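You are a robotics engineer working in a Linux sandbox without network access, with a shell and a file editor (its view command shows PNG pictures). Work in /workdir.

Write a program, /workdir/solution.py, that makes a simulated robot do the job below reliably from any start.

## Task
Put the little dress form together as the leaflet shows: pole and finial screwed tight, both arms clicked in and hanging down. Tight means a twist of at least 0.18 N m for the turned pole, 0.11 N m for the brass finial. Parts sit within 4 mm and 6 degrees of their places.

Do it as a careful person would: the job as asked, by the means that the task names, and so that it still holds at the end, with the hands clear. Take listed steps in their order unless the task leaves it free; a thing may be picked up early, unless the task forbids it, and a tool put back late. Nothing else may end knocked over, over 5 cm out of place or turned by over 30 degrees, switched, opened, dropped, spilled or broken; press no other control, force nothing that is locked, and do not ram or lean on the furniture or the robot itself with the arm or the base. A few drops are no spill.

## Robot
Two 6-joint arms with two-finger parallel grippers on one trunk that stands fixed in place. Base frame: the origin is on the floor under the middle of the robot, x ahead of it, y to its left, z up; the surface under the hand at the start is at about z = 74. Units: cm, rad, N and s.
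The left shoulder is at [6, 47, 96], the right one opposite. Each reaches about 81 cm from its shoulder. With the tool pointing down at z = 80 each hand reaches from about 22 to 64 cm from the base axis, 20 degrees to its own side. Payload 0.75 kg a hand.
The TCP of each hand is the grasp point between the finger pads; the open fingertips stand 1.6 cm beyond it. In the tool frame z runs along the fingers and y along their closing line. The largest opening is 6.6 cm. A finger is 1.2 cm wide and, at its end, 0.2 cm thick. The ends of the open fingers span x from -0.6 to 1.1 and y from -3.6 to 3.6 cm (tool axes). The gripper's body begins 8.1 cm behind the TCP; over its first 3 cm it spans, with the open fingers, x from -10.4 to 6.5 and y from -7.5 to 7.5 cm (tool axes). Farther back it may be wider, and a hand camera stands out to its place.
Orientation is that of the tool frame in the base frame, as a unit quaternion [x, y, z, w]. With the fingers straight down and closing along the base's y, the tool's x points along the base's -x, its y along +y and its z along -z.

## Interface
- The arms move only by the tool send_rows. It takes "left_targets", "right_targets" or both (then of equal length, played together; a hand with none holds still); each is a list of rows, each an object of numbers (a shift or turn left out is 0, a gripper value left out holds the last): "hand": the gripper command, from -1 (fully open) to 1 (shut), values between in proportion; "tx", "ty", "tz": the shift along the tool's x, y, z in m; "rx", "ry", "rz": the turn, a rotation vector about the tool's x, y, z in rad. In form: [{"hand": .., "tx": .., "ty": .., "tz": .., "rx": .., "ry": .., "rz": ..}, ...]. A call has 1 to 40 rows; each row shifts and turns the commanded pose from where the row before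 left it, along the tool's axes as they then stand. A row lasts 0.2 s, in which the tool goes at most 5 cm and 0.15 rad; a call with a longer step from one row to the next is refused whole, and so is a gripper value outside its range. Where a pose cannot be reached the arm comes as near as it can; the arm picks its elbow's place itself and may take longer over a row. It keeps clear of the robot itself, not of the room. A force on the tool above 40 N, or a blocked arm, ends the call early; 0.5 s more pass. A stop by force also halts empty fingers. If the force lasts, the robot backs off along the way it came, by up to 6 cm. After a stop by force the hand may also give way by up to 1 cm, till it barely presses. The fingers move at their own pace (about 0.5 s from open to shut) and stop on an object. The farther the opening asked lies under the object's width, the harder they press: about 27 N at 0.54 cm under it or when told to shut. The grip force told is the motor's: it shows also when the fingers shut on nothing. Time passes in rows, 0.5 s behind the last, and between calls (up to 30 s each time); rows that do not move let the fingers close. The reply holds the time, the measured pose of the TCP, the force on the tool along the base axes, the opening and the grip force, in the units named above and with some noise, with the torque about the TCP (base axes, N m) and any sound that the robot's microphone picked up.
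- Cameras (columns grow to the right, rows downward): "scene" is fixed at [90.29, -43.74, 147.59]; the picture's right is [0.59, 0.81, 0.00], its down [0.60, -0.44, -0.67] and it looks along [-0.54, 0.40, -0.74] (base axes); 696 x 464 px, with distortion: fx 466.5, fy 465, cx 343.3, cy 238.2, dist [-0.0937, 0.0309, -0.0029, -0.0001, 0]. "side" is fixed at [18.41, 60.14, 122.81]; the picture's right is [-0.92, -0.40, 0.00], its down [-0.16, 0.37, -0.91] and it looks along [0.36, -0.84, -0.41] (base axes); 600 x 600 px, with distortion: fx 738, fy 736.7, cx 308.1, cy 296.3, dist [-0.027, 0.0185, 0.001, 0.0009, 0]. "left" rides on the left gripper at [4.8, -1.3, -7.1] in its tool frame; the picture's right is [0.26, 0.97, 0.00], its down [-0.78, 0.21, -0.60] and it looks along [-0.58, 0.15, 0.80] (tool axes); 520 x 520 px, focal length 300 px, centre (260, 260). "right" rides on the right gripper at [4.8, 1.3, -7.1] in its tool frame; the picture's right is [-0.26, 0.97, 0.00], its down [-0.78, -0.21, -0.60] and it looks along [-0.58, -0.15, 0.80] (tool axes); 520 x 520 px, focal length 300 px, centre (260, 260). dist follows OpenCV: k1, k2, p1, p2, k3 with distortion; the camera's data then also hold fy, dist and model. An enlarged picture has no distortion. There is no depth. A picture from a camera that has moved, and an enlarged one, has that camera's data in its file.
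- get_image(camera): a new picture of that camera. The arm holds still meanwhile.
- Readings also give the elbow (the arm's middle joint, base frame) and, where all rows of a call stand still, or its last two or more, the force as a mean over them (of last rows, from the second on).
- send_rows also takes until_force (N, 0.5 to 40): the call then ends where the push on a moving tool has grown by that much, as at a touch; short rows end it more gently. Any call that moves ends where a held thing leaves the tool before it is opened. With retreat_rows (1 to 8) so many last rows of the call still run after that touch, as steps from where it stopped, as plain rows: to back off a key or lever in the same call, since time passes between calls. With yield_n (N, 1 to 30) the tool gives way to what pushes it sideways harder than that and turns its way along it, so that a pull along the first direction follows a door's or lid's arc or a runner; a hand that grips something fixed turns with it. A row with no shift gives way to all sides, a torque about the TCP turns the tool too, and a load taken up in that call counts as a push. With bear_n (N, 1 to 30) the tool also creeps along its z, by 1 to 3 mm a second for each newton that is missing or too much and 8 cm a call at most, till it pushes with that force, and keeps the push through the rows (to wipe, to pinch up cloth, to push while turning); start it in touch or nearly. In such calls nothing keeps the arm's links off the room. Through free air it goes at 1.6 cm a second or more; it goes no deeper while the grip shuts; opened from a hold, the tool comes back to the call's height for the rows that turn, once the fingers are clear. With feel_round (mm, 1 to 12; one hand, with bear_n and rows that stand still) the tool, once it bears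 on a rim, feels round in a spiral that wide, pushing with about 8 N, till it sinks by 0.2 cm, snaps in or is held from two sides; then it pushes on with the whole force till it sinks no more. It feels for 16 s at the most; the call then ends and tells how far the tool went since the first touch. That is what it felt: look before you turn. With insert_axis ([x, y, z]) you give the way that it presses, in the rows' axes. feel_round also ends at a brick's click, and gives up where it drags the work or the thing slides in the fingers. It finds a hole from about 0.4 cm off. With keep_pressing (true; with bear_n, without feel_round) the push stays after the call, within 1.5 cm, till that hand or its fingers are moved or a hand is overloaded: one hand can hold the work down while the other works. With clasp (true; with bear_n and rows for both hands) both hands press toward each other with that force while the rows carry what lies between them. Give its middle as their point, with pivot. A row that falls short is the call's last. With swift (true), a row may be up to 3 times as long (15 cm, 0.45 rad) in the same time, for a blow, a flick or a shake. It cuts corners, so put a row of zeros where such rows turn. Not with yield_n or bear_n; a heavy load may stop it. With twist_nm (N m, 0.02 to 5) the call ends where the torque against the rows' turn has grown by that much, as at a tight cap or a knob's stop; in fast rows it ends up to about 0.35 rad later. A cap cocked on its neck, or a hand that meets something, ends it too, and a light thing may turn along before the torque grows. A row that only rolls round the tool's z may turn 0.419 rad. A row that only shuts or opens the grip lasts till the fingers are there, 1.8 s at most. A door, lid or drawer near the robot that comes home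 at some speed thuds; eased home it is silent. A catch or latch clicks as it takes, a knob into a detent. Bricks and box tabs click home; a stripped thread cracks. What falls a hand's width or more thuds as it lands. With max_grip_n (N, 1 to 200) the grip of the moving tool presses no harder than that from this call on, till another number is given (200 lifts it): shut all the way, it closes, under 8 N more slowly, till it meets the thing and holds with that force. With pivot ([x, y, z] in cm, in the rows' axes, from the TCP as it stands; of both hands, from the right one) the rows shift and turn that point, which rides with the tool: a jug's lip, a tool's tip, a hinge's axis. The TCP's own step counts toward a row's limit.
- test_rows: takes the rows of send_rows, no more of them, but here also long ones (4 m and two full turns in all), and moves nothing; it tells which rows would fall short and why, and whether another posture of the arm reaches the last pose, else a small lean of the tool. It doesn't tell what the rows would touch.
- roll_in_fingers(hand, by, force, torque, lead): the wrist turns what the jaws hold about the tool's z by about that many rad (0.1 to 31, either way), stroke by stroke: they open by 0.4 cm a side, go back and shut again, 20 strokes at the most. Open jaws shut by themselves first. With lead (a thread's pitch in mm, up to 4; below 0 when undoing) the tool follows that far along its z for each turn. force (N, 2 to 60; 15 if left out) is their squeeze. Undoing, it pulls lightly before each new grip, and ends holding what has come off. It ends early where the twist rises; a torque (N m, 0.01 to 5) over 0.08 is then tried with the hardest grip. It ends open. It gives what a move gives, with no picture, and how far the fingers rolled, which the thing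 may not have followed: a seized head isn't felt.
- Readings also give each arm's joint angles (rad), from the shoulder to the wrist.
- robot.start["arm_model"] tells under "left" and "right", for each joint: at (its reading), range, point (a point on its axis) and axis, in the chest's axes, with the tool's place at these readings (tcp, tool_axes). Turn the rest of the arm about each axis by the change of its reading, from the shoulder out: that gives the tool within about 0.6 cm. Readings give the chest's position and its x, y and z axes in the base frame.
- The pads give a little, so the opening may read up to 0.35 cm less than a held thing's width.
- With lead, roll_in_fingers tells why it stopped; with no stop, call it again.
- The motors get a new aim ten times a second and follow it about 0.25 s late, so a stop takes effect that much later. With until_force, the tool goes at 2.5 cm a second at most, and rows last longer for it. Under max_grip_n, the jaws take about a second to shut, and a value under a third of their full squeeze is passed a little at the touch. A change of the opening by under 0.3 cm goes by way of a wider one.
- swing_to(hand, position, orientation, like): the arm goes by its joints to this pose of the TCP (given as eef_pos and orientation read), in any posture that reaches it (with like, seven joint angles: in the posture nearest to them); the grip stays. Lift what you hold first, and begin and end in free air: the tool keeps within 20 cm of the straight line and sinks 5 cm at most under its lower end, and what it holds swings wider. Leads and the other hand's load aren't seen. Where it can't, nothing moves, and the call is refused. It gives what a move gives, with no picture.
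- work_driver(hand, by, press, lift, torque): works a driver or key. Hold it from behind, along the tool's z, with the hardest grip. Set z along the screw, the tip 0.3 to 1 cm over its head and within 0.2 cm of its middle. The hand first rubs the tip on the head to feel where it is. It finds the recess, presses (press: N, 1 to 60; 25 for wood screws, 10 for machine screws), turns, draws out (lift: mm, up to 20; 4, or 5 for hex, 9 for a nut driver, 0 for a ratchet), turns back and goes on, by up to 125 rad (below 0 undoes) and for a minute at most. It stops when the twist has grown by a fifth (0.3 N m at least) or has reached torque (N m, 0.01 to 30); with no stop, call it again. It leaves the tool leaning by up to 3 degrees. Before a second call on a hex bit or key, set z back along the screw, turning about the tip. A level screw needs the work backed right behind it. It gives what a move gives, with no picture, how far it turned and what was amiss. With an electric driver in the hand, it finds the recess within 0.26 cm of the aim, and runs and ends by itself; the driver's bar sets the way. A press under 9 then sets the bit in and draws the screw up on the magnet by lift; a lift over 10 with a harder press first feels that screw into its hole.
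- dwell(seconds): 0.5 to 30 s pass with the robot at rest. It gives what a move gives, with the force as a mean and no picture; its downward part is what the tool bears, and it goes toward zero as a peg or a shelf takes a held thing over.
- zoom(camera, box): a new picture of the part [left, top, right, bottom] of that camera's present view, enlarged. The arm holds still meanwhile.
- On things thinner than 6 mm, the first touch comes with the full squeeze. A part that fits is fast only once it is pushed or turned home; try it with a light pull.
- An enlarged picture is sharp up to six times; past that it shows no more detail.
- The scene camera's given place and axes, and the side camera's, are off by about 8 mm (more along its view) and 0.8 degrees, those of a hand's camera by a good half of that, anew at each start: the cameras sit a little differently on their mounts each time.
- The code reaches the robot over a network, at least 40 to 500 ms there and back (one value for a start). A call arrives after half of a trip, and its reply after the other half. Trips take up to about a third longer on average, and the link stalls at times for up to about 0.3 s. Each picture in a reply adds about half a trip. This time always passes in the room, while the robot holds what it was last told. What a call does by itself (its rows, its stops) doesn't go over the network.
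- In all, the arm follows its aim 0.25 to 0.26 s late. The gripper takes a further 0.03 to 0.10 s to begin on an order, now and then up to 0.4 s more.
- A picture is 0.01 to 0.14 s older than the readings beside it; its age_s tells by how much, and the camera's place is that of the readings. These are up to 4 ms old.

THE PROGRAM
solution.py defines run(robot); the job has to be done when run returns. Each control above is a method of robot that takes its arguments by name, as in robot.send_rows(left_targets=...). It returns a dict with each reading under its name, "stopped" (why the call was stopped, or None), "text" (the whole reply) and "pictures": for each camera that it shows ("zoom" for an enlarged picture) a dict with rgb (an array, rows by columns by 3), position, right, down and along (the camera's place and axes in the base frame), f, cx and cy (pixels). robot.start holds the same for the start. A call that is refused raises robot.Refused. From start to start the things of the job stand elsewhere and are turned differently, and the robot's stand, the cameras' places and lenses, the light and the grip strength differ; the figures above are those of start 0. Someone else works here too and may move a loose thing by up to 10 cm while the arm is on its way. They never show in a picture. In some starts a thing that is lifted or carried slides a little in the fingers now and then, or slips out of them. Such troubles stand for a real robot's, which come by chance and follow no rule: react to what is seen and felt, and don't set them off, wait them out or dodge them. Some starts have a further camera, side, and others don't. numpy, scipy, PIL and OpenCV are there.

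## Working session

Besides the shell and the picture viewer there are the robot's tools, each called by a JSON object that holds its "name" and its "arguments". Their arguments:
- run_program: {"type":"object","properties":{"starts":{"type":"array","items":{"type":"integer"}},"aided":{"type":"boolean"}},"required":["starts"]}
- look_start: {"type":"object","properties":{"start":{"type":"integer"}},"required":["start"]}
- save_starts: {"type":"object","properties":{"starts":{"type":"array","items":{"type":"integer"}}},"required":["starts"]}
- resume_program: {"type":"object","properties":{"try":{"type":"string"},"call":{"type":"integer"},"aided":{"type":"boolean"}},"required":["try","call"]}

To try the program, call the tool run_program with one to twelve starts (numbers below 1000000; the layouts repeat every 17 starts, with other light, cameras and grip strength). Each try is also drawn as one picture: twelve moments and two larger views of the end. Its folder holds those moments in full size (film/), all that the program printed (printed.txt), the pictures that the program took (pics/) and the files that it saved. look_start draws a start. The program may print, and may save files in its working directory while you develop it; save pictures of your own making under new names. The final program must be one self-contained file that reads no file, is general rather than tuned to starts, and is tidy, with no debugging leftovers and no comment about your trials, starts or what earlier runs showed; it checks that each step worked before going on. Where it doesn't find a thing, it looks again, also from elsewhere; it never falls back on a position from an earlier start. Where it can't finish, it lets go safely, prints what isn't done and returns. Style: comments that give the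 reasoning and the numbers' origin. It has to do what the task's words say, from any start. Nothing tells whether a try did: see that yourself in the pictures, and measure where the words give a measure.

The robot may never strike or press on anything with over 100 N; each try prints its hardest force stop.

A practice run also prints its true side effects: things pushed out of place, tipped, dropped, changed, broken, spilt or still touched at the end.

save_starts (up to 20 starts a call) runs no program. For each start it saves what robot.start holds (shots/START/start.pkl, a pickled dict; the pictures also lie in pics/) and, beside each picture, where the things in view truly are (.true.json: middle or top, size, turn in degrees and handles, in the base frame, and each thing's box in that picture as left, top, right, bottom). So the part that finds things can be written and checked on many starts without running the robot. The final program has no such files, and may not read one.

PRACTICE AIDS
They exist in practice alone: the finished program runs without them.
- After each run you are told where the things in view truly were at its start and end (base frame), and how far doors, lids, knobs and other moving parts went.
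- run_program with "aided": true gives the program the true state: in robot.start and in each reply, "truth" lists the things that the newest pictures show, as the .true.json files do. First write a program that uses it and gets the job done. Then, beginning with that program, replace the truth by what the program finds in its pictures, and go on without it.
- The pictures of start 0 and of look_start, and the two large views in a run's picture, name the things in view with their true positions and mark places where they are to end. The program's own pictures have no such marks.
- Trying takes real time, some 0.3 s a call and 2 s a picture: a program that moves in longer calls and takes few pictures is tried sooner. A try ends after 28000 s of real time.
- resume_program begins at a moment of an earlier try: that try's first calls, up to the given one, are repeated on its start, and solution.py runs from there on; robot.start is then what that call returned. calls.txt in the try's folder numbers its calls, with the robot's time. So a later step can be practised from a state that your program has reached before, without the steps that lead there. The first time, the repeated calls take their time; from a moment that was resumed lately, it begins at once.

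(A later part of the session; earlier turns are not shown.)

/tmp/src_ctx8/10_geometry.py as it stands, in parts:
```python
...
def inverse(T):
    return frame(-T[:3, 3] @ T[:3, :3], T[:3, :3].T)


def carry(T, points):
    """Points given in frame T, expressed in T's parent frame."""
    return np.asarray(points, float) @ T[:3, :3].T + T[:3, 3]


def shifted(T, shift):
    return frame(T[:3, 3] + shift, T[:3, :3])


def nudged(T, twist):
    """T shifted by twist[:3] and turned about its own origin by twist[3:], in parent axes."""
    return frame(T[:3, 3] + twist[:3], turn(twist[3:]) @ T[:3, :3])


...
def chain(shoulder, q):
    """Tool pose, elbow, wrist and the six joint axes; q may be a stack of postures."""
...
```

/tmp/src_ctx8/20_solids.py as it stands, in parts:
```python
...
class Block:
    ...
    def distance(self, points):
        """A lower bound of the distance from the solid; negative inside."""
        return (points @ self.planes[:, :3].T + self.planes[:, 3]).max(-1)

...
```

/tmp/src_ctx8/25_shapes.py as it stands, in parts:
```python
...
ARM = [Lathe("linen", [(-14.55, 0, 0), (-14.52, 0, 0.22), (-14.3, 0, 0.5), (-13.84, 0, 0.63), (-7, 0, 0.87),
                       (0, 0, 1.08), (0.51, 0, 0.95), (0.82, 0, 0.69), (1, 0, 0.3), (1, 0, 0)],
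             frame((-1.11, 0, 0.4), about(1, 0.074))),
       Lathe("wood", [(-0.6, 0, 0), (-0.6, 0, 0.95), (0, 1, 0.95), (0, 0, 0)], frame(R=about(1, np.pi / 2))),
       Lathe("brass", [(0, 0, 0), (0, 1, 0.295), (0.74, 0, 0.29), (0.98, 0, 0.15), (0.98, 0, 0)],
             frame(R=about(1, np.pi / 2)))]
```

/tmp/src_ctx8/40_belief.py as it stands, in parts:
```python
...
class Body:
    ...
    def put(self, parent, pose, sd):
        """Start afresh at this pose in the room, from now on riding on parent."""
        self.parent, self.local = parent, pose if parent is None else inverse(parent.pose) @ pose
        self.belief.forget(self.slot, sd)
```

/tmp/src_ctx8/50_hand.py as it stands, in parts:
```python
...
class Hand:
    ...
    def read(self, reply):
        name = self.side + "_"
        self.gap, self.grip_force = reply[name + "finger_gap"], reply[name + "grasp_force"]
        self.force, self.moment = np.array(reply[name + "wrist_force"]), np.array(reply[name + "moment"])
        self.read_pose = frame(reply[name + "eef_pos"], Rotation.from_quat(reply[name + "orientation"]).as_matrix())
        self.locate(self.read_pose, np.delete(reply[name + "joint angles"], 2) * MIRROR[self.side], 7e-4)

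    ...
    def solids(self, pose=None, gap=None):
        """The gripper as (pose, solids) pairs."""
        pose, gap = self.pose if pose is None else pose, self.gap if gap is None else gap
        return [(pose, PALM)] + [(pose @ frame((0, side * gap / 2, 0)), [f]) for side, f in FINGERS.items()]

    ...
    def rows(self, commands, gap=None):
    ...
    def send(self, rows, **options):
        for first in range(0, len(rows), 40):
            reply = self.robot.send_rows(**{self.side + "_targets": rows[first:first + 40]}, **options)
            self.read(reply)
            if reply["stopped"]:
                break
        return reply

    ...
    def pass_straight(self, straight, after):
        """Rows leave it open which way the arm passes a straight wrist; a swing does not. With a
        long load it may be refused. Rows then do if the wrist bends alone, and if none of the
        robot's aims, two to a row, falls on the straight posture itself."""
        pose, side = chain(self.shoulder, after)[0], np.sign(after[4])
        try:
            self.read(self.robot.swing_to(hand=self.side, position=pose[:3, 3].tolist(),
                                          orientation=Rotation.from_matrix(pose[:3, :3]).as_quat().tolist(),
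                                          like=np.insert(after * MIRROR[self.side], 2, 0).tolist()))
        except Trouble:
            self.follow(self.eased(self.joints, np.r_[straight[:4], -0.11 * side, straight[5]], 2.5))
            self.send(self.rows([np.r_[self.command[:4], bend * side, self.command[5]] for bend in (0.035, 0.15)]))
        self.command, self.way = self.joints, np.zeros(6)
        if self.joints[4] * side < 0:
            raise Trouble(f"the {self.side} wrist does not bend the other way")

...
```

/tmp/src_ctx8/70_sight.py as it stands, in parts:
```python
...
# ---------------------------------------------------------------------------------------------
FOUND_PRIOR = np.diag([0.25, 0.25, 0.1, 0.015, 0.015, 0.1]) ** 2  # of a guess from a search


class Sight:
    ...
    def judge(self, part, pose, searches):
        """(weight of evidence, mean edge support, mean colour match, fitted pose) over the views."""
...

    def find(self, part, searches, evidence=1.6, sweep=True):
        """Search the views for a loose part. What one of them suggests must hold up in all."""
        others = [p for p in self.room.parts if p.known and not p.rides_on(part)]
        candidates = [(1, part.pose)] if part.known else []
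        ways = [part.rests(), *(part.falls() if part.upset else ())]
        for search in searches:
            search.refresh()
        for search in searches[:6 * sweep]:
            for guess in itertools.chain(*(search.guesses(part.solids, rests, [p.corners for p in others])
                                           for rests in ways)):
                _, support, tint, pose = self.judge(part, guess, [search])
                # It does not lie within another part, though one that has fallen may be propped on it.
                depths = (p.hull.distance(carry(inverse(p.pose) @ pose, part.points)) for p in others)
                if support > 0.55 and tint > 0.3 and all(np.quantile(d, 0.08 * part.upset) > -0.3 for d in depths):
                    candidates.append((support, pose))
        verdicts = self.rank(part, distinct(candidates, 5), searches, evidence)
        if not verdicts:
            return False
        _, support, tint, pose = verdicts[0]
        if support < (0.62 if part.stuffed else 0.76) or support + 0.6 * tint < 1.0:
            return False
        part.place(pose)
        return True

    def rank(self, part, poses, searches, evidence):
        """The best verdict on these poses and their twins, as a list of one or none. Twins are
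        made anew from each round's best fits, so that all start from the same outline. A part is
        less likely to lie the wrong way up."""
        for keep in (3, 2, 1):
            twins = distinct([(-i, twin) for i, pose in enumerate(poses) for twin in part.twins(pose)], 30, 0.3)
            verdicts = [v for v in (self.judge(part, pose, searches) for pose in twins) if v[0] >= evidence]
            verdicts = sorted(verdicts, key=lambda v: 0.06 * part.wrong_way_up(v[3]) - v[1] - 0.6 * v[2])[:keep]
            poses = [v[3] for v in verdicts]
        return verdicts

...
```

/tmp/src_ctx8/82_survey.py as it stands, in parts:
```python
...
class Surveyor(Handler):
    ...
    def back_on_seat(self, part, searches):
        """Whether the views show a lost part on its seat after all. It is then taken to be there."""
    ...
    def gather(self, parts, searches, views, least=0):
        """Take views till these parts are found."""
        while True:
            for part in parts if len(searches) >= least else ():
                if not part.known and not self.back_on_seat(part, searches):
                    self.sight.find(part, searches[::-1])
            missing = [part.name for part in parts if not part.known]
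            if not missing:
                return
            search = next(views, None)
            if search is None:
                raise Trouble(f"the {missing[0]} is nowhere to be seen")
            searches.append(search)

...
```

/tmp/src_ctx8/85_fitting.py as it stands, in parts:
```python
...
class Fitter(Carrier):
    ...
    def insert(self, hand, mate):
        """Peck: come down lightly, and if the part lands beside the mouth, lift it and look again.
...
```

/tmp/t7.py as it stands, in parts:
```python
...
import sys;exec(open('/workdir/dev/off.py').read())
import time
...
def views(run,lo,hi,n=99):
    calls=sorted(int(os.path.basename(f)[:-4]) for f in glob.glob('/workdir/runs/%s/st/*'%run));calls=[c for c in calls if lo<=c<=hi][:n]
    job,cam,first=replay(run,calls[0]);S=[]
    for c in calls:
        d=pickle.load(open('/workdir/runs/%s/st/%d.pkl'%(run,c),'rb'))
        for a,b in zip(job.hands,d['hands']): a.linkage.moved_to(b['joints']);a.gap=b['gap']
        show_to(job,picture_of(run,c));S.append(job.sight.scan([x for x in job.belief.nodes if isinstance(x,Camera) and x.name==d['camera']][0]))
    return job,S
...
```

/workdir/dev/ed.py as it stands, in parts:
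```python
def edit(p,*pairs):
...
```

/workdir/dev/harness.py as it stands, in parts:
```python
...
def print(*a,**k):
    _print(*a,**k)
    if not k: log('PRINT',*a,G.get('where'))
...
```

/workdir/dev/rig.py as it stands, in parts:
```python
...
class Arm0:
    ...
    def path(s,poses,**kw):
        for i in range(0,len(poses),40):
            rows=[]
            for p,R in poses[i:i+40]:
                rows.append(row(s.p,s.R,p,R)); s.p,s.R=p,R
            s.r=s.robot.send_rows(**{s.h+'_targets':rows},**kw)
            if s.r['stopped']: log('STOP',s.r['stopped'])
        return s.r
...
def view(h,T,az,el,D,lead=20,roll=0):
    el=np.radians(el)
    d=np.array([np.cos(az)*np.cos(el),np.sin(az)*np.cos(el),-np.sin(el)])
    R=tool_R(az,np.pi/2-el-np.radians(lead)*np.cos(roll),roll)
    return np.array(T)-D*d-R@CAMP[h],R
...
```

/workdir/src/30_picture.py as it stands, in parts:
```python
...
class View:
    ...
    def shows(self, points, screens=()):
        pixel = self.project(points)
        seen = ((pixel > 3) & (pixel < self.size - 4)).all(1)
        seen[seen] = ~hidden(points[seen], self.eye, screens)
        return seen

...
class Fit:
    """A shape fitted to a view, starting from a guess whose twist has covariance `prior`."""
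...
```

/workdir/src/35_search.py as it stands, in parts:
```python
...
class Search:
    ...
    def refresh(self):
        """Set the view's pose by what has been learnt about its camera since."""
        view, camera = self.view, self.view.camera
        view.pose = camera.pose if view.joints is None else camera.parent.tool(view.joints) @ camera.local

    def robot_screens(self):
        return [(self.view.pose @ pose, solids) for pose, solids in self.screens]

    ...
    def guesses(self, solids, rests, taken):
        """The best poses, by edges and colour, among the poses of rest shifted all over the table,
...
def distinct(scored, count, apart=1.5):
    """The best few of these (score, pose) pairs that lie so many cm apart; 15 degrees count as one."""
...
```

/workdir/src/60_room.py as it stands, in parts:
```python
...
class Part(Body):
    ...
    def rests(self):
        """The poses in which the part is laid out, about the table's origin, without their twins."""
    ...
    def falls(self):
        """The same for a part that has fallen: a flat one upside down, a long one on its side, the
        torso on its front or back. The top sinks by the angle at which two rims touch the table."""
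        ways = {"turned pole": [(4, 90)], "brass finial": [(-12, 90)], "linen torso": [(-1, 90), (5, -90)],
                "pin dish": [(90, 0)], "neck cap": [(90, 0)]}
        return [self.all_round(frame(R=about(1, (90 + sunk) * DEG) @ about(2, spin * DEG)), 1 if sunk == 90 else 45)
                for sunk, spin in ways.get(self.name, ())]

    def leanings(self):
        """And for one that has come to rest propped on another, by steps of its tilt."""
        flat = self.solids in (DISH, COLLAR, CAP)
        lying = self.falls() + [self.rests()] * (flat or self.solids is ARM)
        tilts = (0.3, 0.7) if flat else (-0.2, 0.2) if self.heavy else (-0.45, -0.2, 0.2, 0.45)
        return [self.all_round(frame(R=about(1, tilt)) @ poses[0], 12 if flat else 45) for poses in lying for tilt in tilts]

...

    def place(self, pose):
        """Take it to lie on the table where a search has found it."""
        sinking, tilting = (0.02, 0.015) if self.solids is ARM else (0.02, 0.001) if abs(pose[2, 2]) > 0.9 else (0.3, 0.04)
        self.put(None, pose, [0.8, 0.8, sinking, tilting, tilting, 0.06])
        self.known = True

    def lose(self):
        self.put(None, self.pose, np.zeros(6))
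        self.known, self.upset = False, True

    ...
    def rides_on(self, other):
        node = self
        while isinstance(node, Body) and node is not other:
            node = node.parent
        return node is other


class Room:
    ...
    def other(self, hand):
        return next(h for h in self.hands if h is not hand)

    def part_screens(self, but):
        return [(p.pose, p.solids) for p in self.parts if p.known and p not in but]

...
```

```bash
cd /workdir; cat > /tmp/e3.py <<'E'
import sys; sys.path.insert(0,'/workdir/dev')
from ed import edit
edit('src/60_room.py',
(('    def place(self, pose):','    def lose('),'''    def place(self, pose, propped=False):
        """Take it to lie where a search has found it: on the table, or propped on another part."""
        upright = abs(pose[2, 2]) > 0.9
        sinking, tilting = (0.3, 0.05) if propped else (0.02, 0.015) if self.solids is ARM else \\
            (0.02, 0.001) if upright else (0.3, 0.04)
        self.put(None, pose, [0.8, 0.8, sinking, tilting, tilting, 0.06])
        self.known = True

'''))
edit('src/70_sight.py',
('''FOUND_PRIOR = np.diag([0.25, 0.25, 0.1, 0.015, 0.015, 0.1]) ** 2  # of a guess from a search
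''','''FOUND_PRIOR = np.diag([0.25, 0.25, 0.1, 0.015, 0.015, 0.1]) ** 2  # of a guess from a search
PROPPED_PRIOR = np.diag([0.5, 0.5, 0.5, 0.15, 0.15, 0.15]) ** 2  # half the steps between such guesses
'''),
(('    def find(self, part, searches','    def rank('),'''    def fits_in(self, part, pose):
        """It does not lie within another part, though one that has fallen may be propped on it."""
        depths = (p.hull.distance(carry(inverse(p.pose) @ pose, part.points))
                  for p in self.room.parts if p.known and not p.rides_on(part))
        return all(np.quantile(depth, 0.2 * part.upset) > -0.3 for depth in depths)

    def suggestions(self, part, search, ways, masked):
        """(merit, pose) pairs for the ways of lying that one view bears out, where no masked part shows."""
        taken = [p.corners for p in masked if p.known and not p.rides_on(part)]
        for guess in itertools.chain(*(search.guesses(part.solids, rests, taken) for rests in ways)):
            _, support, tint, pose = self.judge(part, guess, [search])
            if support > 0.55 and tint > 0.3 and self.fits_in(part, pose):
                yield support, pose

    def accept(self, part, poses, searches, evidence, propped=False):
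        """Place the part by the best of the poses if that holds up in all views."""
        for _, support, tint, pose in self.rank(part, poses, searches, evidence):
            if support >= (0.62 if part.stuffed and not propped else 0.76) and support + 0.6 * tint >= 1.0:
                part.place(pose, propped)
                return True
        return False

    def find(self, part, searches, evidence=1.6, sweep=True):
        """Search the views for a loose part that lies on the table."""
        candidates = [(1, part.pose)] if part.known else []
        for search in searches:
            search.refresh()
        for search in searches[:6 * sweep]:
            candidates += self.suggestions(part, search, [part.rests(), *(part.falls() if part.upset else ())], self.room.parts)
        return self.accept(part, distinct(candidates, 5), searches, evidence)

    def find_propped(self, part, searches):
        """Search the newest view for a part that has come to rest on another. That leaves its
        distance open, so each guess is also tried nearer to the camera, and fitted freely to all views."""
        eye, poses = searches[0].view.eye, []
        alike = [p for p in self.room.parts if p.stuffed or p.solids[0].colour == part.solids[0].colour]
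        for guess in distinct(list(self.suggestions(part, searches[0], part.leanings(), alike)), 3):
            ray = eye - carry(guess, part.middle)
            poses += [self.refined(part, shifted(guess, ray * lift / ray[2]), searches) for lift in (0, 1.2, 2.4)]
        return self.accept(part, [pose for pose in poses if self.fits_in(part, pose)], searches, 2.4, True)

    def refined(self, part, pose, searches):
        """The pose after fits to one view after the other. The views disagree by as much as FOUND_PRIOR."""
        prior, screens = PROPPED_PRIOR, self.room.part_screens([part])
        for search in searches * 2:
            fit = Fit(search.view, part.solids, pose, prior + FOUND_PRIOR / 4, search.robot_screens() + screens)
            if fit.share > 0.4 and fit.count >= 15 and fit.support > 0.6:
                information = fit.information @ np.linalg.inv(np.eye(6) + FOUND_PRIOR / 4 @ fit.information)
                prior = np.linalg.inv(np.linalg.inv(prior) + information)
                pose = nudged(pose, prior @ information @ fit.twist)
        return pose

'''))
edit('src/82_survey.py',
('''                if not part.known and not self.back_on_seat(part, searches):
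                    self.sight.find(part, searches[::-1])
''','''                if not (part.known or self.back_on_seat(part, searches) or self.sight.find(part, searches[::-1])):
                    if part.upset and len(searches) >= 6:
                        self.sight.find_propped(part, searches[::-1][:10])
'''))
E
python3 /tmp/e3.py
cat > /tmp/t8.py <<'E'
import sys; sys.argv.append('x')
exec(open('/tmp/t7.py').read())
job,S=views('043_start44',292,350,14);mem('%d searches'%len(S))
for n in range(3,15):
    p=job.pole;p.known=False;p.upset=True;t=time.time()
    for s in S: s.refresh()
    ok=job.sight.find_propped(p,S[:n][::-1][:10])
    print('X',n,S[n-1].view.camera.name,ok,round(time.time()-t,1),p.centre if ok else '',p.pose[:3,2] if ok else '',job.sight.judge(p,p.pose,S)[:3] if ok else '')
mem('end')
E
python3 /tmp/t8.py 2>&1 | grep -E '^X|Error|Trace|File'
```

```text
X import 87 peak 87
X 14 searches 213 peak 231
X 3 left False 3.1   
X 4 left True 3.5 [38.714 12.063 77.619] [-0.698  0.609  0.377] (np.float64(8.805311125078568), np.float64(0.8638581465508871), np.float64(0.7316028643216361))
X 5 right False 4.3   
X 6 right True 5.0 [38.732 12.065 77.623] [-0.696  0.608  0.382] (np.float64(8.831324638592081), np.float64(0.8671510662009889), np.float64(0.7193990144078704))
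X 7 left True 3.8 [38.748 12.078 77.571] [-0.695  0.615  0.372] (np.float64(8.85933732358151), np.float64(0.8679809975443578), np.float64(0.7286755697102155))
X 8 left True 5.0 [38.74  12.079 77.583] [-0.696  0.612  0.375] (np.float64(8.846652334152335), np.float64(0.8686442892101004), np.float64(0.7223500658042797))
X 9 right True 5.3 [38.695 12.061 77.681] [-0.697  0.608  0.381] (np.float64(8.846652334152335), np.float64(0.8646195166187431), np.float64(0.7193384528216709))
X 10 right True 6.5 [38.725 12.097 77.615] [-0.695  0.613  0.376] (np.float64(8.846652334152335), np.float64(0.8684290631535501), np.float64(0.7192150924746363))
X 11 left False 6.5   
X 12 left False 5.2   
X 13 right False 3.4   
X 14 right True 8.0 [38.712 12.098 77.669] [-0.693  0.612  0.381] (np.float64(8.87006118556318), np.float64(0.8628954504908054), np.float64(0.7219159313705863))
X end 254 peak 255
```

```bash
cd /workdir; python3 - <<'E'
import sys; sys.path.insert(0,'/workdir/dev')
from ed import edit
edit('src/50_hand.py',
('''            self.send(self.rows([np.r_[self.command[:4], bend * side, self.command[5]] for bend in (0.035, 0.15)]))
''','''            bends = side * np.array([-0.105, 0.035, 0.15])
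            self.send(self.rows([np.r_[self.command[:4], bend, self.command[5]] for bend in bends]))
'''))
E
cat > /tmp/t9.py <<'E'
import sys; sys.argv.append('x')
exec(open('/tmp/t7.py').read())
job,S=views('043_start44',292,350,12)
for s in S: s.refresh()
job.pole.known=False;job.pole.upset=True;print('X',job.sight.find_propped(job.pole,S[:6][::-1]))
for src in (job.dish,job.pole,job.collar,job.cap,job.finial,job.arms[0],job.torso):
    p=Part(job.belief,src.name,src.solids,src.heavy);job.parts.append(p)
    for n in (6,8,9,12):
        p.known=False;p.upset=True;t=time.time()
        ok=job.sight.find_propped(p,S[:n][::-1][:10])
        print('X ghost',p.name,n,ok,round(time.time()-t,1),p.centre if ok else '',job.sight.judge(p,p.pose,S)[:3] if ok else '')
    p.known=False
E
python3 /tmp/t9.py 2>&1 | grep -E '^X|Error|Trace|File'
```

```text
X import 87 peak 87
X True
X ghost pin dish 6 False 3.4  
X ghost pin dish 8 False 2.6  
X ghost pin dish 9 False 3.8  
X ghost pin dish 12 False 2.2  
X ghost turned pole 6 False 4.8  
X ghost turned pole 8 False 0.9  
X ghost turned pole 9 False 5.0  
X ghost turned pole 12 False 4.9  
X ghost brass collar 6 False 2.0  
X ghost brass collar 8 False 0.2  
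X ghost brass collar 9 False 2.2  
X ghost brass collar 12 False 1.6  
X ghost neck cap 6 False 2.6  
X ghost neck cap 8 False 0.4  
X ghost neck cap 9 False 3.5  
X ghost neck cap 12 False 0.7  
X ghost brass finial 6 False 3.5  
X ghost brass finial 8 False 2.4  
X ghost brass finial 9 False 3.2  
X ghost brass finial 12 False 2.1  
X ghost padded arm 6 False 8.1  
X ghost padded arm 8 False 10.5  
X ghost padded arm 9 False 12.6  
X ghost padded arm 12 False 0.8  
X ghost linen torso 6 False 2.5  
X ghost linen torso 8 False 8.3  
X ghost linen torso 9 False 12.3  
X ghost linen torso 12 False 0.8  
```

```bash
cd /workdir; python3 /tmp/t6.py 2>&1 | grep -vE '^\s*$' | cut -c1-200 | tail -30; cat /tmp/mall.sh
```

```text
X 39 True [ 43.8 -16.4  74.9] [1.   0.9  0.69]
>> find padded arm   True cpu 0.3
X 39 True [48.6 -9.  74.9] [1.   0.83 0.69]
v041_right f300 foot 0.99/0/1.0, arm 0.90/0/0.8, arm 0.68/0/1.0 d[-0.13  0.23  0.01]
>> find padded arm   True cpu 0.2
X 41 True [ 43.8 -16.4  74.9] [0.83 0.89 0.64]
>> find padded arm   True cpu 0.2
X 41 True [48.7 -9.  74.9] [1.   0.83 0.69]
v643_right f544 arm 0.82/0/1.0
X 042_start61 643 False padded arm True [48.8 -9.1 74.9] [ 0.02 -1.    0.02] 0.7
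v643_right f544 arm 0.82/0/1.0
X 042_start61 643 True padded arm True [48.8 -9.1 74.9] [ 0.02 -1.    0.02] 1.36
v581_right f524 arm 0.96/3/1.0 d[0.01 0.09 0.06], arm 0.90/0/0.3
X 042_start61 581 False padded arm False [ 43.8 -16.4  74.8] [-0.04  1.    0.03] 0.6
v581_right f524 arm 0.96/3/1.0 d[0.01 0.09 0.06], arm 0.90/0/0.3
X 042_start61 581 True padded arm False [ 43.8 -16.4  74.8] [-0.04  1.    0.03] 1.12
v099_left f929 dish 0.42/17/1.0 d[-0.41  0.57 -0.17]
v099_left f929 dish 0.64/16/1.0 d[-0.44  0.93  0.3 ]
X 042_start59 99 False pin dish False [48.5 13.5 74.6] [ 0.  0. -1.] 0.0
v099_left f929 dish 0.42/17/1.0 d[-0.41  0.57 -0.17]
v099_left f929 dish 0.64/16/1.0 d[-0.44  0.93  0.3 ]
X 042_start59 99 True pin dish True [48.4 13.4 74.6] [ 0. -0.  1.] 1.3
X no free way for the left arm 5.698349237442017
X 5 1.785634994506836
v349_scene f841 foot 0.13/1/0.7 d[-0.17 -0.3  -0.  ], torso 0.91/1/0.8, collar 0.92/0/1.0, cap 1.00/0/1.0, dish 0.40/1/0.9 d[ 0.07  0.27 -0.  ], arm 0.71/0/1.0, arm 0.81/0/1.0
v350_side f740 torso 0.92/2/1.0, collar 0.81/0/1.0, cap 0.95/0/1.0, foot 0.16/6/0.6 d[ 0.72 -0.12  0.  ], finial 0.97/0/1.0, arm 0.95/0/1.0, dish 0.14/2/1.0 d[ 0.14  0.38 -0.  ], arm 0.96/0/1.0
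v352_left f300 foot 0.22/14/0.7 d[1.05 0.57 0.04], cap 1.00/0/1.0 d[-0.08  0.02 -0.08], dish 0.23/9/1.0 d[ 0.63  0.66 -0.  ]
v354_left f300 foot 0.00/0/0.2, torso 0.96/0/0.3, collar 0.92/2/1.0, cap 0.99/0/1.0, finial 0.92/0/1.0, arm 0.76/1/1.0, arm 0.85/0/1.0
>> find iron foot  True cpu 0.9
X [36.912 19.296 76.   ] [36.921 19.296 83.1  ] iron foot
cd /workdir; export OMP_NUM_THREADS=1 OPENBLAS_NUM_THREADS=1
(python3 dev/mock.py ${A:-0 1 2 3 4 5 6 7 8} > /tmp/m1.txt 2>&1 &  python3 dev/mock.py ${B:-9 10 11 12 13 14 15 16} > /tmp/m2.txt 2>&1; wait)
cat /tmp/m1.txt /tmp/m2.txt | sed -e "s/ cpu [0-9]*\.[0-9]$//" -e "s/cost //; s/pitch /p/; s/    arrange /  /; s/[(')]//g; s/ -> .*//; s/left/L/; s/right/R/; s/  */ /g; s/\(iron\|pin\|turned\|brass\|linen\|neck\|padded\) //g; s/, \([LR]\)/ \1/; s/plan_work//; s/array//" | tr '\n' ';' | sed 's/START/\nS/g' | cut -c1-420; echo
```

```bash
cd /workdir; bash /tmp/mall.sh | cut -c1-200; grep -E "Trouble|Traceback" /tmp/m1.txt /tmp/m2.txt; cat dev/harness.py; cat dev/build.py
```

```text
S 0;  L, [35., 14., 74.], []; arm R 1.7 p89; arm R 0.9 p89; foot R 1.0 p30; shift foot R 1.0 p30; dish L 1.0 p20; pole L 0.5 p20; collar R 1.6 p40; arm R 1.7 p89; arm R 0.9 p89; torso R 1.4 p70; cap L
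S 1;  L, [35., 14., 74.], []; arm R 1.0 p89; arm R 1.2 p99; foot L 0.0 p0; shift foot L 0.0 p0; dish L 0.5 p10; pole L 0.2 p10; collar R 1.9 p40; arm R 1.0 p89; arm R 1.2 p99; torso L 0.4 p40; cap L 2
S 2;  L, [36., 15., 74.], []; arm R 1.0 p89; arm R 1.2 p99; foot L 0.6 p10; shift foot L 0.6 p10; dish L 0.3 p0; pole L 1.0 p30; collar L 0.2 p0; arm R 1.0 p89; arm R 1.2 p99; torso L 0.3 p40; cap L 2
S 3;  L, [35., 14., 74.], []; arm R 1.7 p89; shift arm R 1.2 p91; arm R 0.9 p89; foot L 0.0 p0; shift foot L 0.0 p0; dish L 0.3 p0; pole R 1.1 p40; collar L 0.3 p10; arm R 0.9 p89; arm R 1.7 p89; tors
S 4;  L, [37., 16., 74.], []; arm R 1.3 p99; arm R 1.2 p99; foot R 1.8 p40; shift foot R 1.8 p40; dish L 0.3 p0; pole L 1.0 p30; collar L 0.0 p0; arm R 1.3 p99; arm R 1.2 p99; torso L 0.2 p40; cap L 1
S 5;  L, [32., 13., 74.], [dish]; shift dish L 0.7 p0; arm R 0.9 p89; shift arm R 0.9 p91; arm R 0.9 p89; foot L 1.4 p10; shift foot L 1.4 p10; dish L 0.3 p0; pole L 0.0 p0; collar L 0.5 p10; arm R 0.
S 6;  L, [36., 15., 74.], [cap]; shift cap L 0.6 p0; arm R 1.0 p89; shift arm R 1.2 p91; arm R 0.9 p89; foot L 0.6 p10; shift foot L 0.6 p10; dish L 0.3 p0; pole L 0.5 p20; collar R 2.4 p40; arm R 0.9
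S 7;  L, [39., 18., 74.], []; arm R 1.8 p89; arm R 1.0 p89; shift foot R 2.2 p20; foot L 1.1 p30; shift foot L 1.1 p30; dish L 0.3 p0; pole L 0.2 p10; collar L 0.0 p0; arm R 1.8 p89; arm R 1.0 p89; to
S 8;  L, [32., 12., 74.], []; arm R 0.9 p89; arm R 0.8 p89; foot R 0.9 p20; shift foot R 0.9 p20; dish L 0.4 p0; pole R 0.7 p30; collar R 1.5 p40; arm R 0.9 p89; arm R 0.8 p89; torso L 1.0 p60; shift 
S 9;  L, [38., 16., 74.], [cap]; shift cap L 0.6 p0; arm R 1.0 p89; shift arm R 1.2 p111; arm R 0.8 p89; foot L 1.0 p10; shift foot L 1.0 p10; dish L 0.3 p0; pole L 1.2 p40; collar L 0.1 p0; arm R 0.8
S 10;  L, [35., 14., 74.], [torso]; shift torso R 3.2 p50; arm R 1.7 p89; shift arm R 1.7 p91; arm R 1.0 p89; foot L 1.0 p10; shift foot L 1.0 p10; dish L 0.3 p0; pole L 0.0 p0; collar L 0.3 p10; arm 
S 11;  L, [35., 14., 74.], [cap]; shift cap L 0.8 p0; arm R 0.9 p89; shift arm L 3.3 p111; arm R 0.7 p89; foot L 0.0 p0; shift foot L 0.0 p0; dish L 0.4 p0; pole L 0.0 p0; collar L 1.9 p40; arm R 0.9 
S 12;  L, [33., 12., 74.], [collar]; shift collar L 0.6 p0; shift arm R 0.9 p99; arm R 0.7 p89; shift arm R 2.0 p111; arm R 0.9 p89; foot L 0.0 p0; shift foot L 0.0 p0; dish L 0.3 p0; pole L 0.0 p0; c
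S 13;  L, [34., 13., 74.], [dish]; shift dish L 0.7 p0; arm R 0.9 p89; arm R 1.2 p99; foot R 0.8 p20; shift foot R 0.8 p20; dish L 0.3 p0; pole R 1.5 p40; collar L 0.1 p0; arm R 0.9 p89; arm R 1.2 p99
S 14;  L, [37., 16., 74.], []; arm R 1.0 p89; shift arm R 0.9 p91; arm R 0.9 p89; foot L 0.0 p0; shift foot L 0.0 p0; dish L 0.3 p0; pole L 0.4 p10; collar L 0.1 p0; arm R 0.9 p89; arm R 1.0 p89; tors
S 15;  L, [35., 15., 74.], []; arm R 1.2 p99; arm R 1.0 p89; foot R 1.3 p30; shift foot R 1.3 p30; dish L 1.0 p20; pole R 1.7 p40; collar L 0.2 p0; arm R 1.2 p99; arm R 1.0 p89; torso R 1.5 p70; cap L
S 16;  L, [35., 14., 74.], [finial]; shift finial L 0.6 p0; shift arm R 1.0 p91; arm R 0.9 p89; arm R 1.8 p89; foot L 1.9 p20; shift foot L 1.9 p20; dish L 0.9 p20; pole L 1.2 p40; collar L 0.1 p0; ar

import os,pickle,base64,zlib,time,traceback,sys
np.set_printoptions(precision=3,suppress=True,linewidth=200)
cv2.setNumThreads(1)
LOG=open('log.txt','w')
def log(*a):
    print(G['calls'],*a,file=LOG); LOG.flush()
G=dict(calls=0,t=0,truth={},reply=None,n=0,pics=True)
class Spy:
    def __init__(s,robot): s._r=robot; s.start=robot.start; s.Refused=robot.Refused
    def __getattr__(s,name):
        if name.startswith('_'): raise AttributeError(name)
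        f=getattr(s._r,name)
        def call(**k):
            if time.time()-T0>G.get('cap',3000): raise SystemExit
            r=f(**k); G['calls']+=1; G['t']=r.get('t',G['t']); G['reply']=r
            if r.get('pictures') and r.get('truth'): G['truth']=r['truth']
            odd=[l for l in r['text'].split('\n') if l.strip() and not l.startswith(('left_','right_','chest','truth','t:','left joints allow','right joints allow','stops so far'))]
            odd=[l for l in odd if not (name in('zoom','get_image','swing_to','dwell') and not r.get('stopped') and G.get('quiet',1))]
            if odd: log('TEXT',name,' | '.join(odd)[:400],[(k,r[k]) for k in r if not k.startswith(('left','right','chest','truth','text','pictures')) and k not in('t','stopped')])
            return r
        return call
    def __getstate__(s): return {}
def overlay(view,room,name,note=''):
    im=view.rgb.copy();view.pose=view.camera.pose
    for p in room.parts:
        if p.known and (p.centre-view.eye)@view.pose[:3,2]>2:
            e=Edges(view,p.solids,p.pose,room.screens(view.camera,[p]))
            if len(e.points):
                u=np.round(e.pixels(view,p.pose)[0]).astype(int); im[u[:,1],u[:,0]]=(0,255,0)
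    cv2.putText(im,name+' '+note,(4,14),0,0.45,(255,255,0),1)
    cv2.imwrite(name+'.jpg',im[:,:,::-1],[1,92])
_fit,_all=Sight.fit,Sight.measure_all
def fit(s,view,part):
    f=_fit(s,view,part)
    if f.count>=20: view.notes=getattr(view,'notes',[])+['%s %.2f/%.0f/%.1f'%(part.name.split()[-1],f.support,f.surprise,f.share)+(' d'+str(f.twist[:3].round(2)) if np.abs(f.twist[:3]).max()>.08 else '')]
    return f
_bs=Sight.best_spin
def bs(s,view,part):
    a=_bs(s,view,part)
    if a: view.notes=getattr(view,'notes',[])+['SPIN %.1f'%a]
    return a
Sight.best_spin=bs
def measure_all(s,view,first=()):
    view.notes=[]
    if 'job' in G and not os.path.exists('st/%d.pkl'%G['calls']):
        os.makedirs('st',exist_ok=True);pickle.dump(snapshot(G['job'])|dict(camera=view.camera.name,first=[s.room.parts.index(p) for p in first]),open('st/%d.pkl'%G['calls'],'wb'))
    r=_all(s,view,first);G['n']+=1;name='v%03d_%s'%(G['calls'],view.camera.name)
    log(name,'f%.0f'%view.focal,', '.join(getattr(view,'notes',[])))
    if G['pics']: overlay(view,s.room,name)
    return r
Sight.fit,Sight.measure_all=fit,measure_all
_feed=Hand.feed
def feed(s,*a,**k):
    r=_feed(s,*a,**k)
    if sys._getframe(1).f_code.co_name=='close_on': log('     left',r.round(2))
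    return r
Hand.feed=feed
_send=Hand.send
def send(s,rows,**k):
    r=_send(s,rows,**k)
    n=sys._getframe(1).f_code.co_name
    if n=='dropping': n=sys._getframe(2).f_code.co_name
    if G.get('verbose',1): log(' '+s.side[0],n+('' if n=='feed' else str(len(rows))),'%.2f %.2f %.2f'%tuple(s.pose[:3,3]),'F %.0f %.0f %.1f'%tuple(s.force),*(['Mz',s.moment[2]] if n=='roll' else []),*(['gap',s.gap,s.grip_force] if n=='grip' else []),*(['q',s.joints.round(2)] if len(rows)>9 else []))
    return r
Hand.send=send
def true_of(part):
    c=[t for t in G['truth'] if t['name']==part.name]
    return min(c,key=lambda t:np.linalg.norm(part.centre-t['centre'])) if c else None
def compare(job,*parts):
    for p in parts or job.parts:
        t=true_of(p)
        if t and p.known: log('  ',p.name,'est',p.centre.round(2),'est-true',(p.centre-t['centre']).round(2),'tilt est %.1f true'%(angle_between(p.pose[:3,2],UP)/DEG),t['tilt'],'yaw',t['yaw'])
def snapshot(job):
    ix=lambda x,l:None if x is None else l.index(x)
    return dict(cov=job.belief.covariance,hands=[{k:getattr(h,k) for k in('mount','command','way','shut','way_out','strength','holding_gap')}|dict(gap=h.gap,err=h.linkage.errors,joints=h.joints,held=ix(h.held,job.parts)) for h in job.hands],
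      nodes=[(n.local,ix(n.parent,job.belief.nodes),getattr(n,'known',None)) if isinstance(n,Body) else None for n in job.belief.nodes],
      lens={c.name:(c.lens.focal,c.lens.centre,c.lens.size) for c in job.belief.nodes if isinstance(c,Camera)},calls=G['calls'],step=G.get('step',0),
      room={k:getattr(job.room,k) for k in('clutter','bare','reaches')},worker=ix(getattr(job,'worker',None),job.hands),place=getattr(job,'place',None))
def checkpoint(job,name):
    job.robot.dwell(seconds=0.5)
    pickle.dump(snapshot(job),open('ck_%s.pkl'%name,'wb'));log('CHECKPOINT',name,G['calls'],'t',G['t'])
def restore(cls,robot,d):
    pics={}
    for n,(f,c,size) in d['lens'].items():
        pics[n]=dict(rgb=np.zeros((size[1],size[0],3),np.uint8),position=[0,0,0],right=[1,0,0],down=[0,1,0],along=[0,0,1],f=f,cx=c[0]+.5,cy=c[1]+.5)
    robot.start=dict(robot.start if 'left_eef_pos' in robot.start else robot.dwell(seconds=0.5),pictures=pics)
    job=cls(robot)
    for n,x in zip(job.belief.nodes,d['nodes']):
        if x: n.local=x[0];n.parent=None if x[1] is None else job.belief.nodes[x[1]];n.known=x[2];n.upset=isinstance(n,Part) and (not n.known or abs(n.local[2,2])<.7 and n.solids is not ARM)
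    for h,x in zip(job.hands,d['hands']):
        for k in('mount','command','way','shut','way_out','strength','holding_gap'): setattr(h,k,x.get(k,1.))
        h.linkage.errors=x['err'];h.held=None if x['held'] is None else job.parts[x['held']]
    job.belief.covariance=d['cov'];vars(job.room).update(d['room']);G['calls']=d['calls']
    if d['worker'] is not None: job.worker,job.helper,job.place=job.hands[d['worker']],job.hands[1-d['worker']],d['place']
    return job
def mv(m): return 'None' if m is None else '%s cost %.1f pitch %.0f -> %s'%(m.hand.side,m.cost,angle_between(-m.grasp.local[:3,2],UP)/DEG if m.grasp else 0,m.goal[:3,3].round(0))
def loud(cls,name,fmt=None,cmp=False):
    f=getattr(cls,name)
    def g(s,*a,**k):
        nm=[x.name if isinstance(x,Part) else x.side if isinstance(x,Hand) else mv(x) if isinstance(x,Move) else '' for x in a];t=time.process_time();held=[x.held for x in a if isinstance(x,Hand) and x.held]
        if not fmt: log('>>',name,*nm)
        r=f(s,*a,**k)
        if fmt: log('>>',name,*nm,fmt(s,r),'cpu %.1f'%(time.process_time()-t))
        if cmp: compare(s,*[x for x in a if isinstance(x,Part)] or held)
        return r
    setattr(cls,name,g)
loud(Carrier,'plan_work',lambda s,r:(s.worker.side,s.place,[p.name for p in r]))
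loud(Carrier,'arrange',lambda s,r:mv(r))
loud(Sight,'aim',lambda s,r:r)
loud(Sight,'find',lambda s,r:r)
loud(Fitter,'standing_out',lambda s,r:'%.2f aside %.2f'%r)
for n in 'take put_down let_go insert confirm straddle steady present plug press recover free_hand look_round regrip turn_over'.split(): loud(Job,n,cmp=n in('put_down','confirm'))
_T=Trouble.__init__
def _ti(s,*a): _T(s,*a);G['where']=[f.name for f in traceback.extract_stack()[-9:-1] if f.name not in('g','<lambda>')]
Trouble.__init__=_ti
_print=print
def print(*a,**k):
    _print(*a,**k)
    if not k: log('PRINT',*a,G.get('where'))
def main(robot):
    job=restore(Job,robot,CK) if 'CK' in globals() else Job(robot);first=CK['step'] if 'CK' in globals() else 0
    G['job']=job
    def wrap(i,name,step):
        def f():
            if G.get('step')!=i:
                G['step']=i
                if i>first: checkpoint(job,i)
            if i>=G.get('stop',99): raise SystemExit
            log('== STEP',i,name,'t',G['t'],'real %.0f cpu %.0f'%(time.time()-T0,time.process_time()));step()
            if i==0: compare(job);cv2.imwrite('map.png',(job.room.bare*120+job.room.covered(job.parts)*100).astype(np.uint8)[::-1,::-1]);log(job.room.reaches.T)
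        return name,f
    steps=[wrap(i,*s) for i,s in enumerate(job.steps())][first:];job.steps=lambda:steps
    try: finish(job)
    except SystemExit: pass
    log('END t',G['t'],'real %.0f cpu %.0f'%(time.time()-T0,time.process_time()))
T0=time.time()
def seed_from_truth(job,truth,sd=0.5):
    for t in truth:
        c=np.array(t['centre']);cand=[p for p in job.parts if p.name==t['name']]
        if not cand or any(p.known and np.linalg.norm(p.centre-c)<4 for p in cand): continue
        p=[p for p in cand if not p.known]
        if not p: continue
        p=p[0];yaw=t['yaw']*DEG
        if p.name=='padded arm':
            x=level(yaw+np.pi/2);z=level(yaw)*np.sign(np.cos(yaw))+UP*.022;R=np.c_[x,np.cross(z,x),z]
            o=c-R@p.middle;o[2]=74.99;p.put(None,frame(o,R),[sd,sd,.03,.015,.01,.05])
        else: p.put(None,frame([c[0],c[1],74],about(2,yaw)),[sd,sd,.01,.001,.001,.05*(p is job.torso)])
        p.known=True
def run(robot):
    global T0;T0=time.time()
    robot=Spy(robot)
    try: main(robot)
    except Exception: log(traceback.format_exc())
import glob,sys,base64,zlib
def source(extra=()):
    out=[]
    for f in sorted(glob.glob('/workdir/src/*.py'))+list(extra):
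        if f.endswith('.pkl'): out.append('CK=pickle.loads(zlib.decompress(base64.b64decode(%r)))'%base64.b64encode(zlib.compress(open(f,'rb').read())))
        else: out.append(open(f).read().strip('\n'))
    return '\n\n\n'.join(out)+'\n'
if __name__=='__main__':
    open('/workdir/solution.py','w').write(source(sys.argv[1:]))
```

```bash
cd /workdir; python3 dev/build.py dev/harness.py; wc -l solution.py; free -m
```

```text
3061 solution.py
               total        used        free      shared  buff/cache   available
Mem:            3984         333        3438          13         451        3651
Swap:              0           0           0
```

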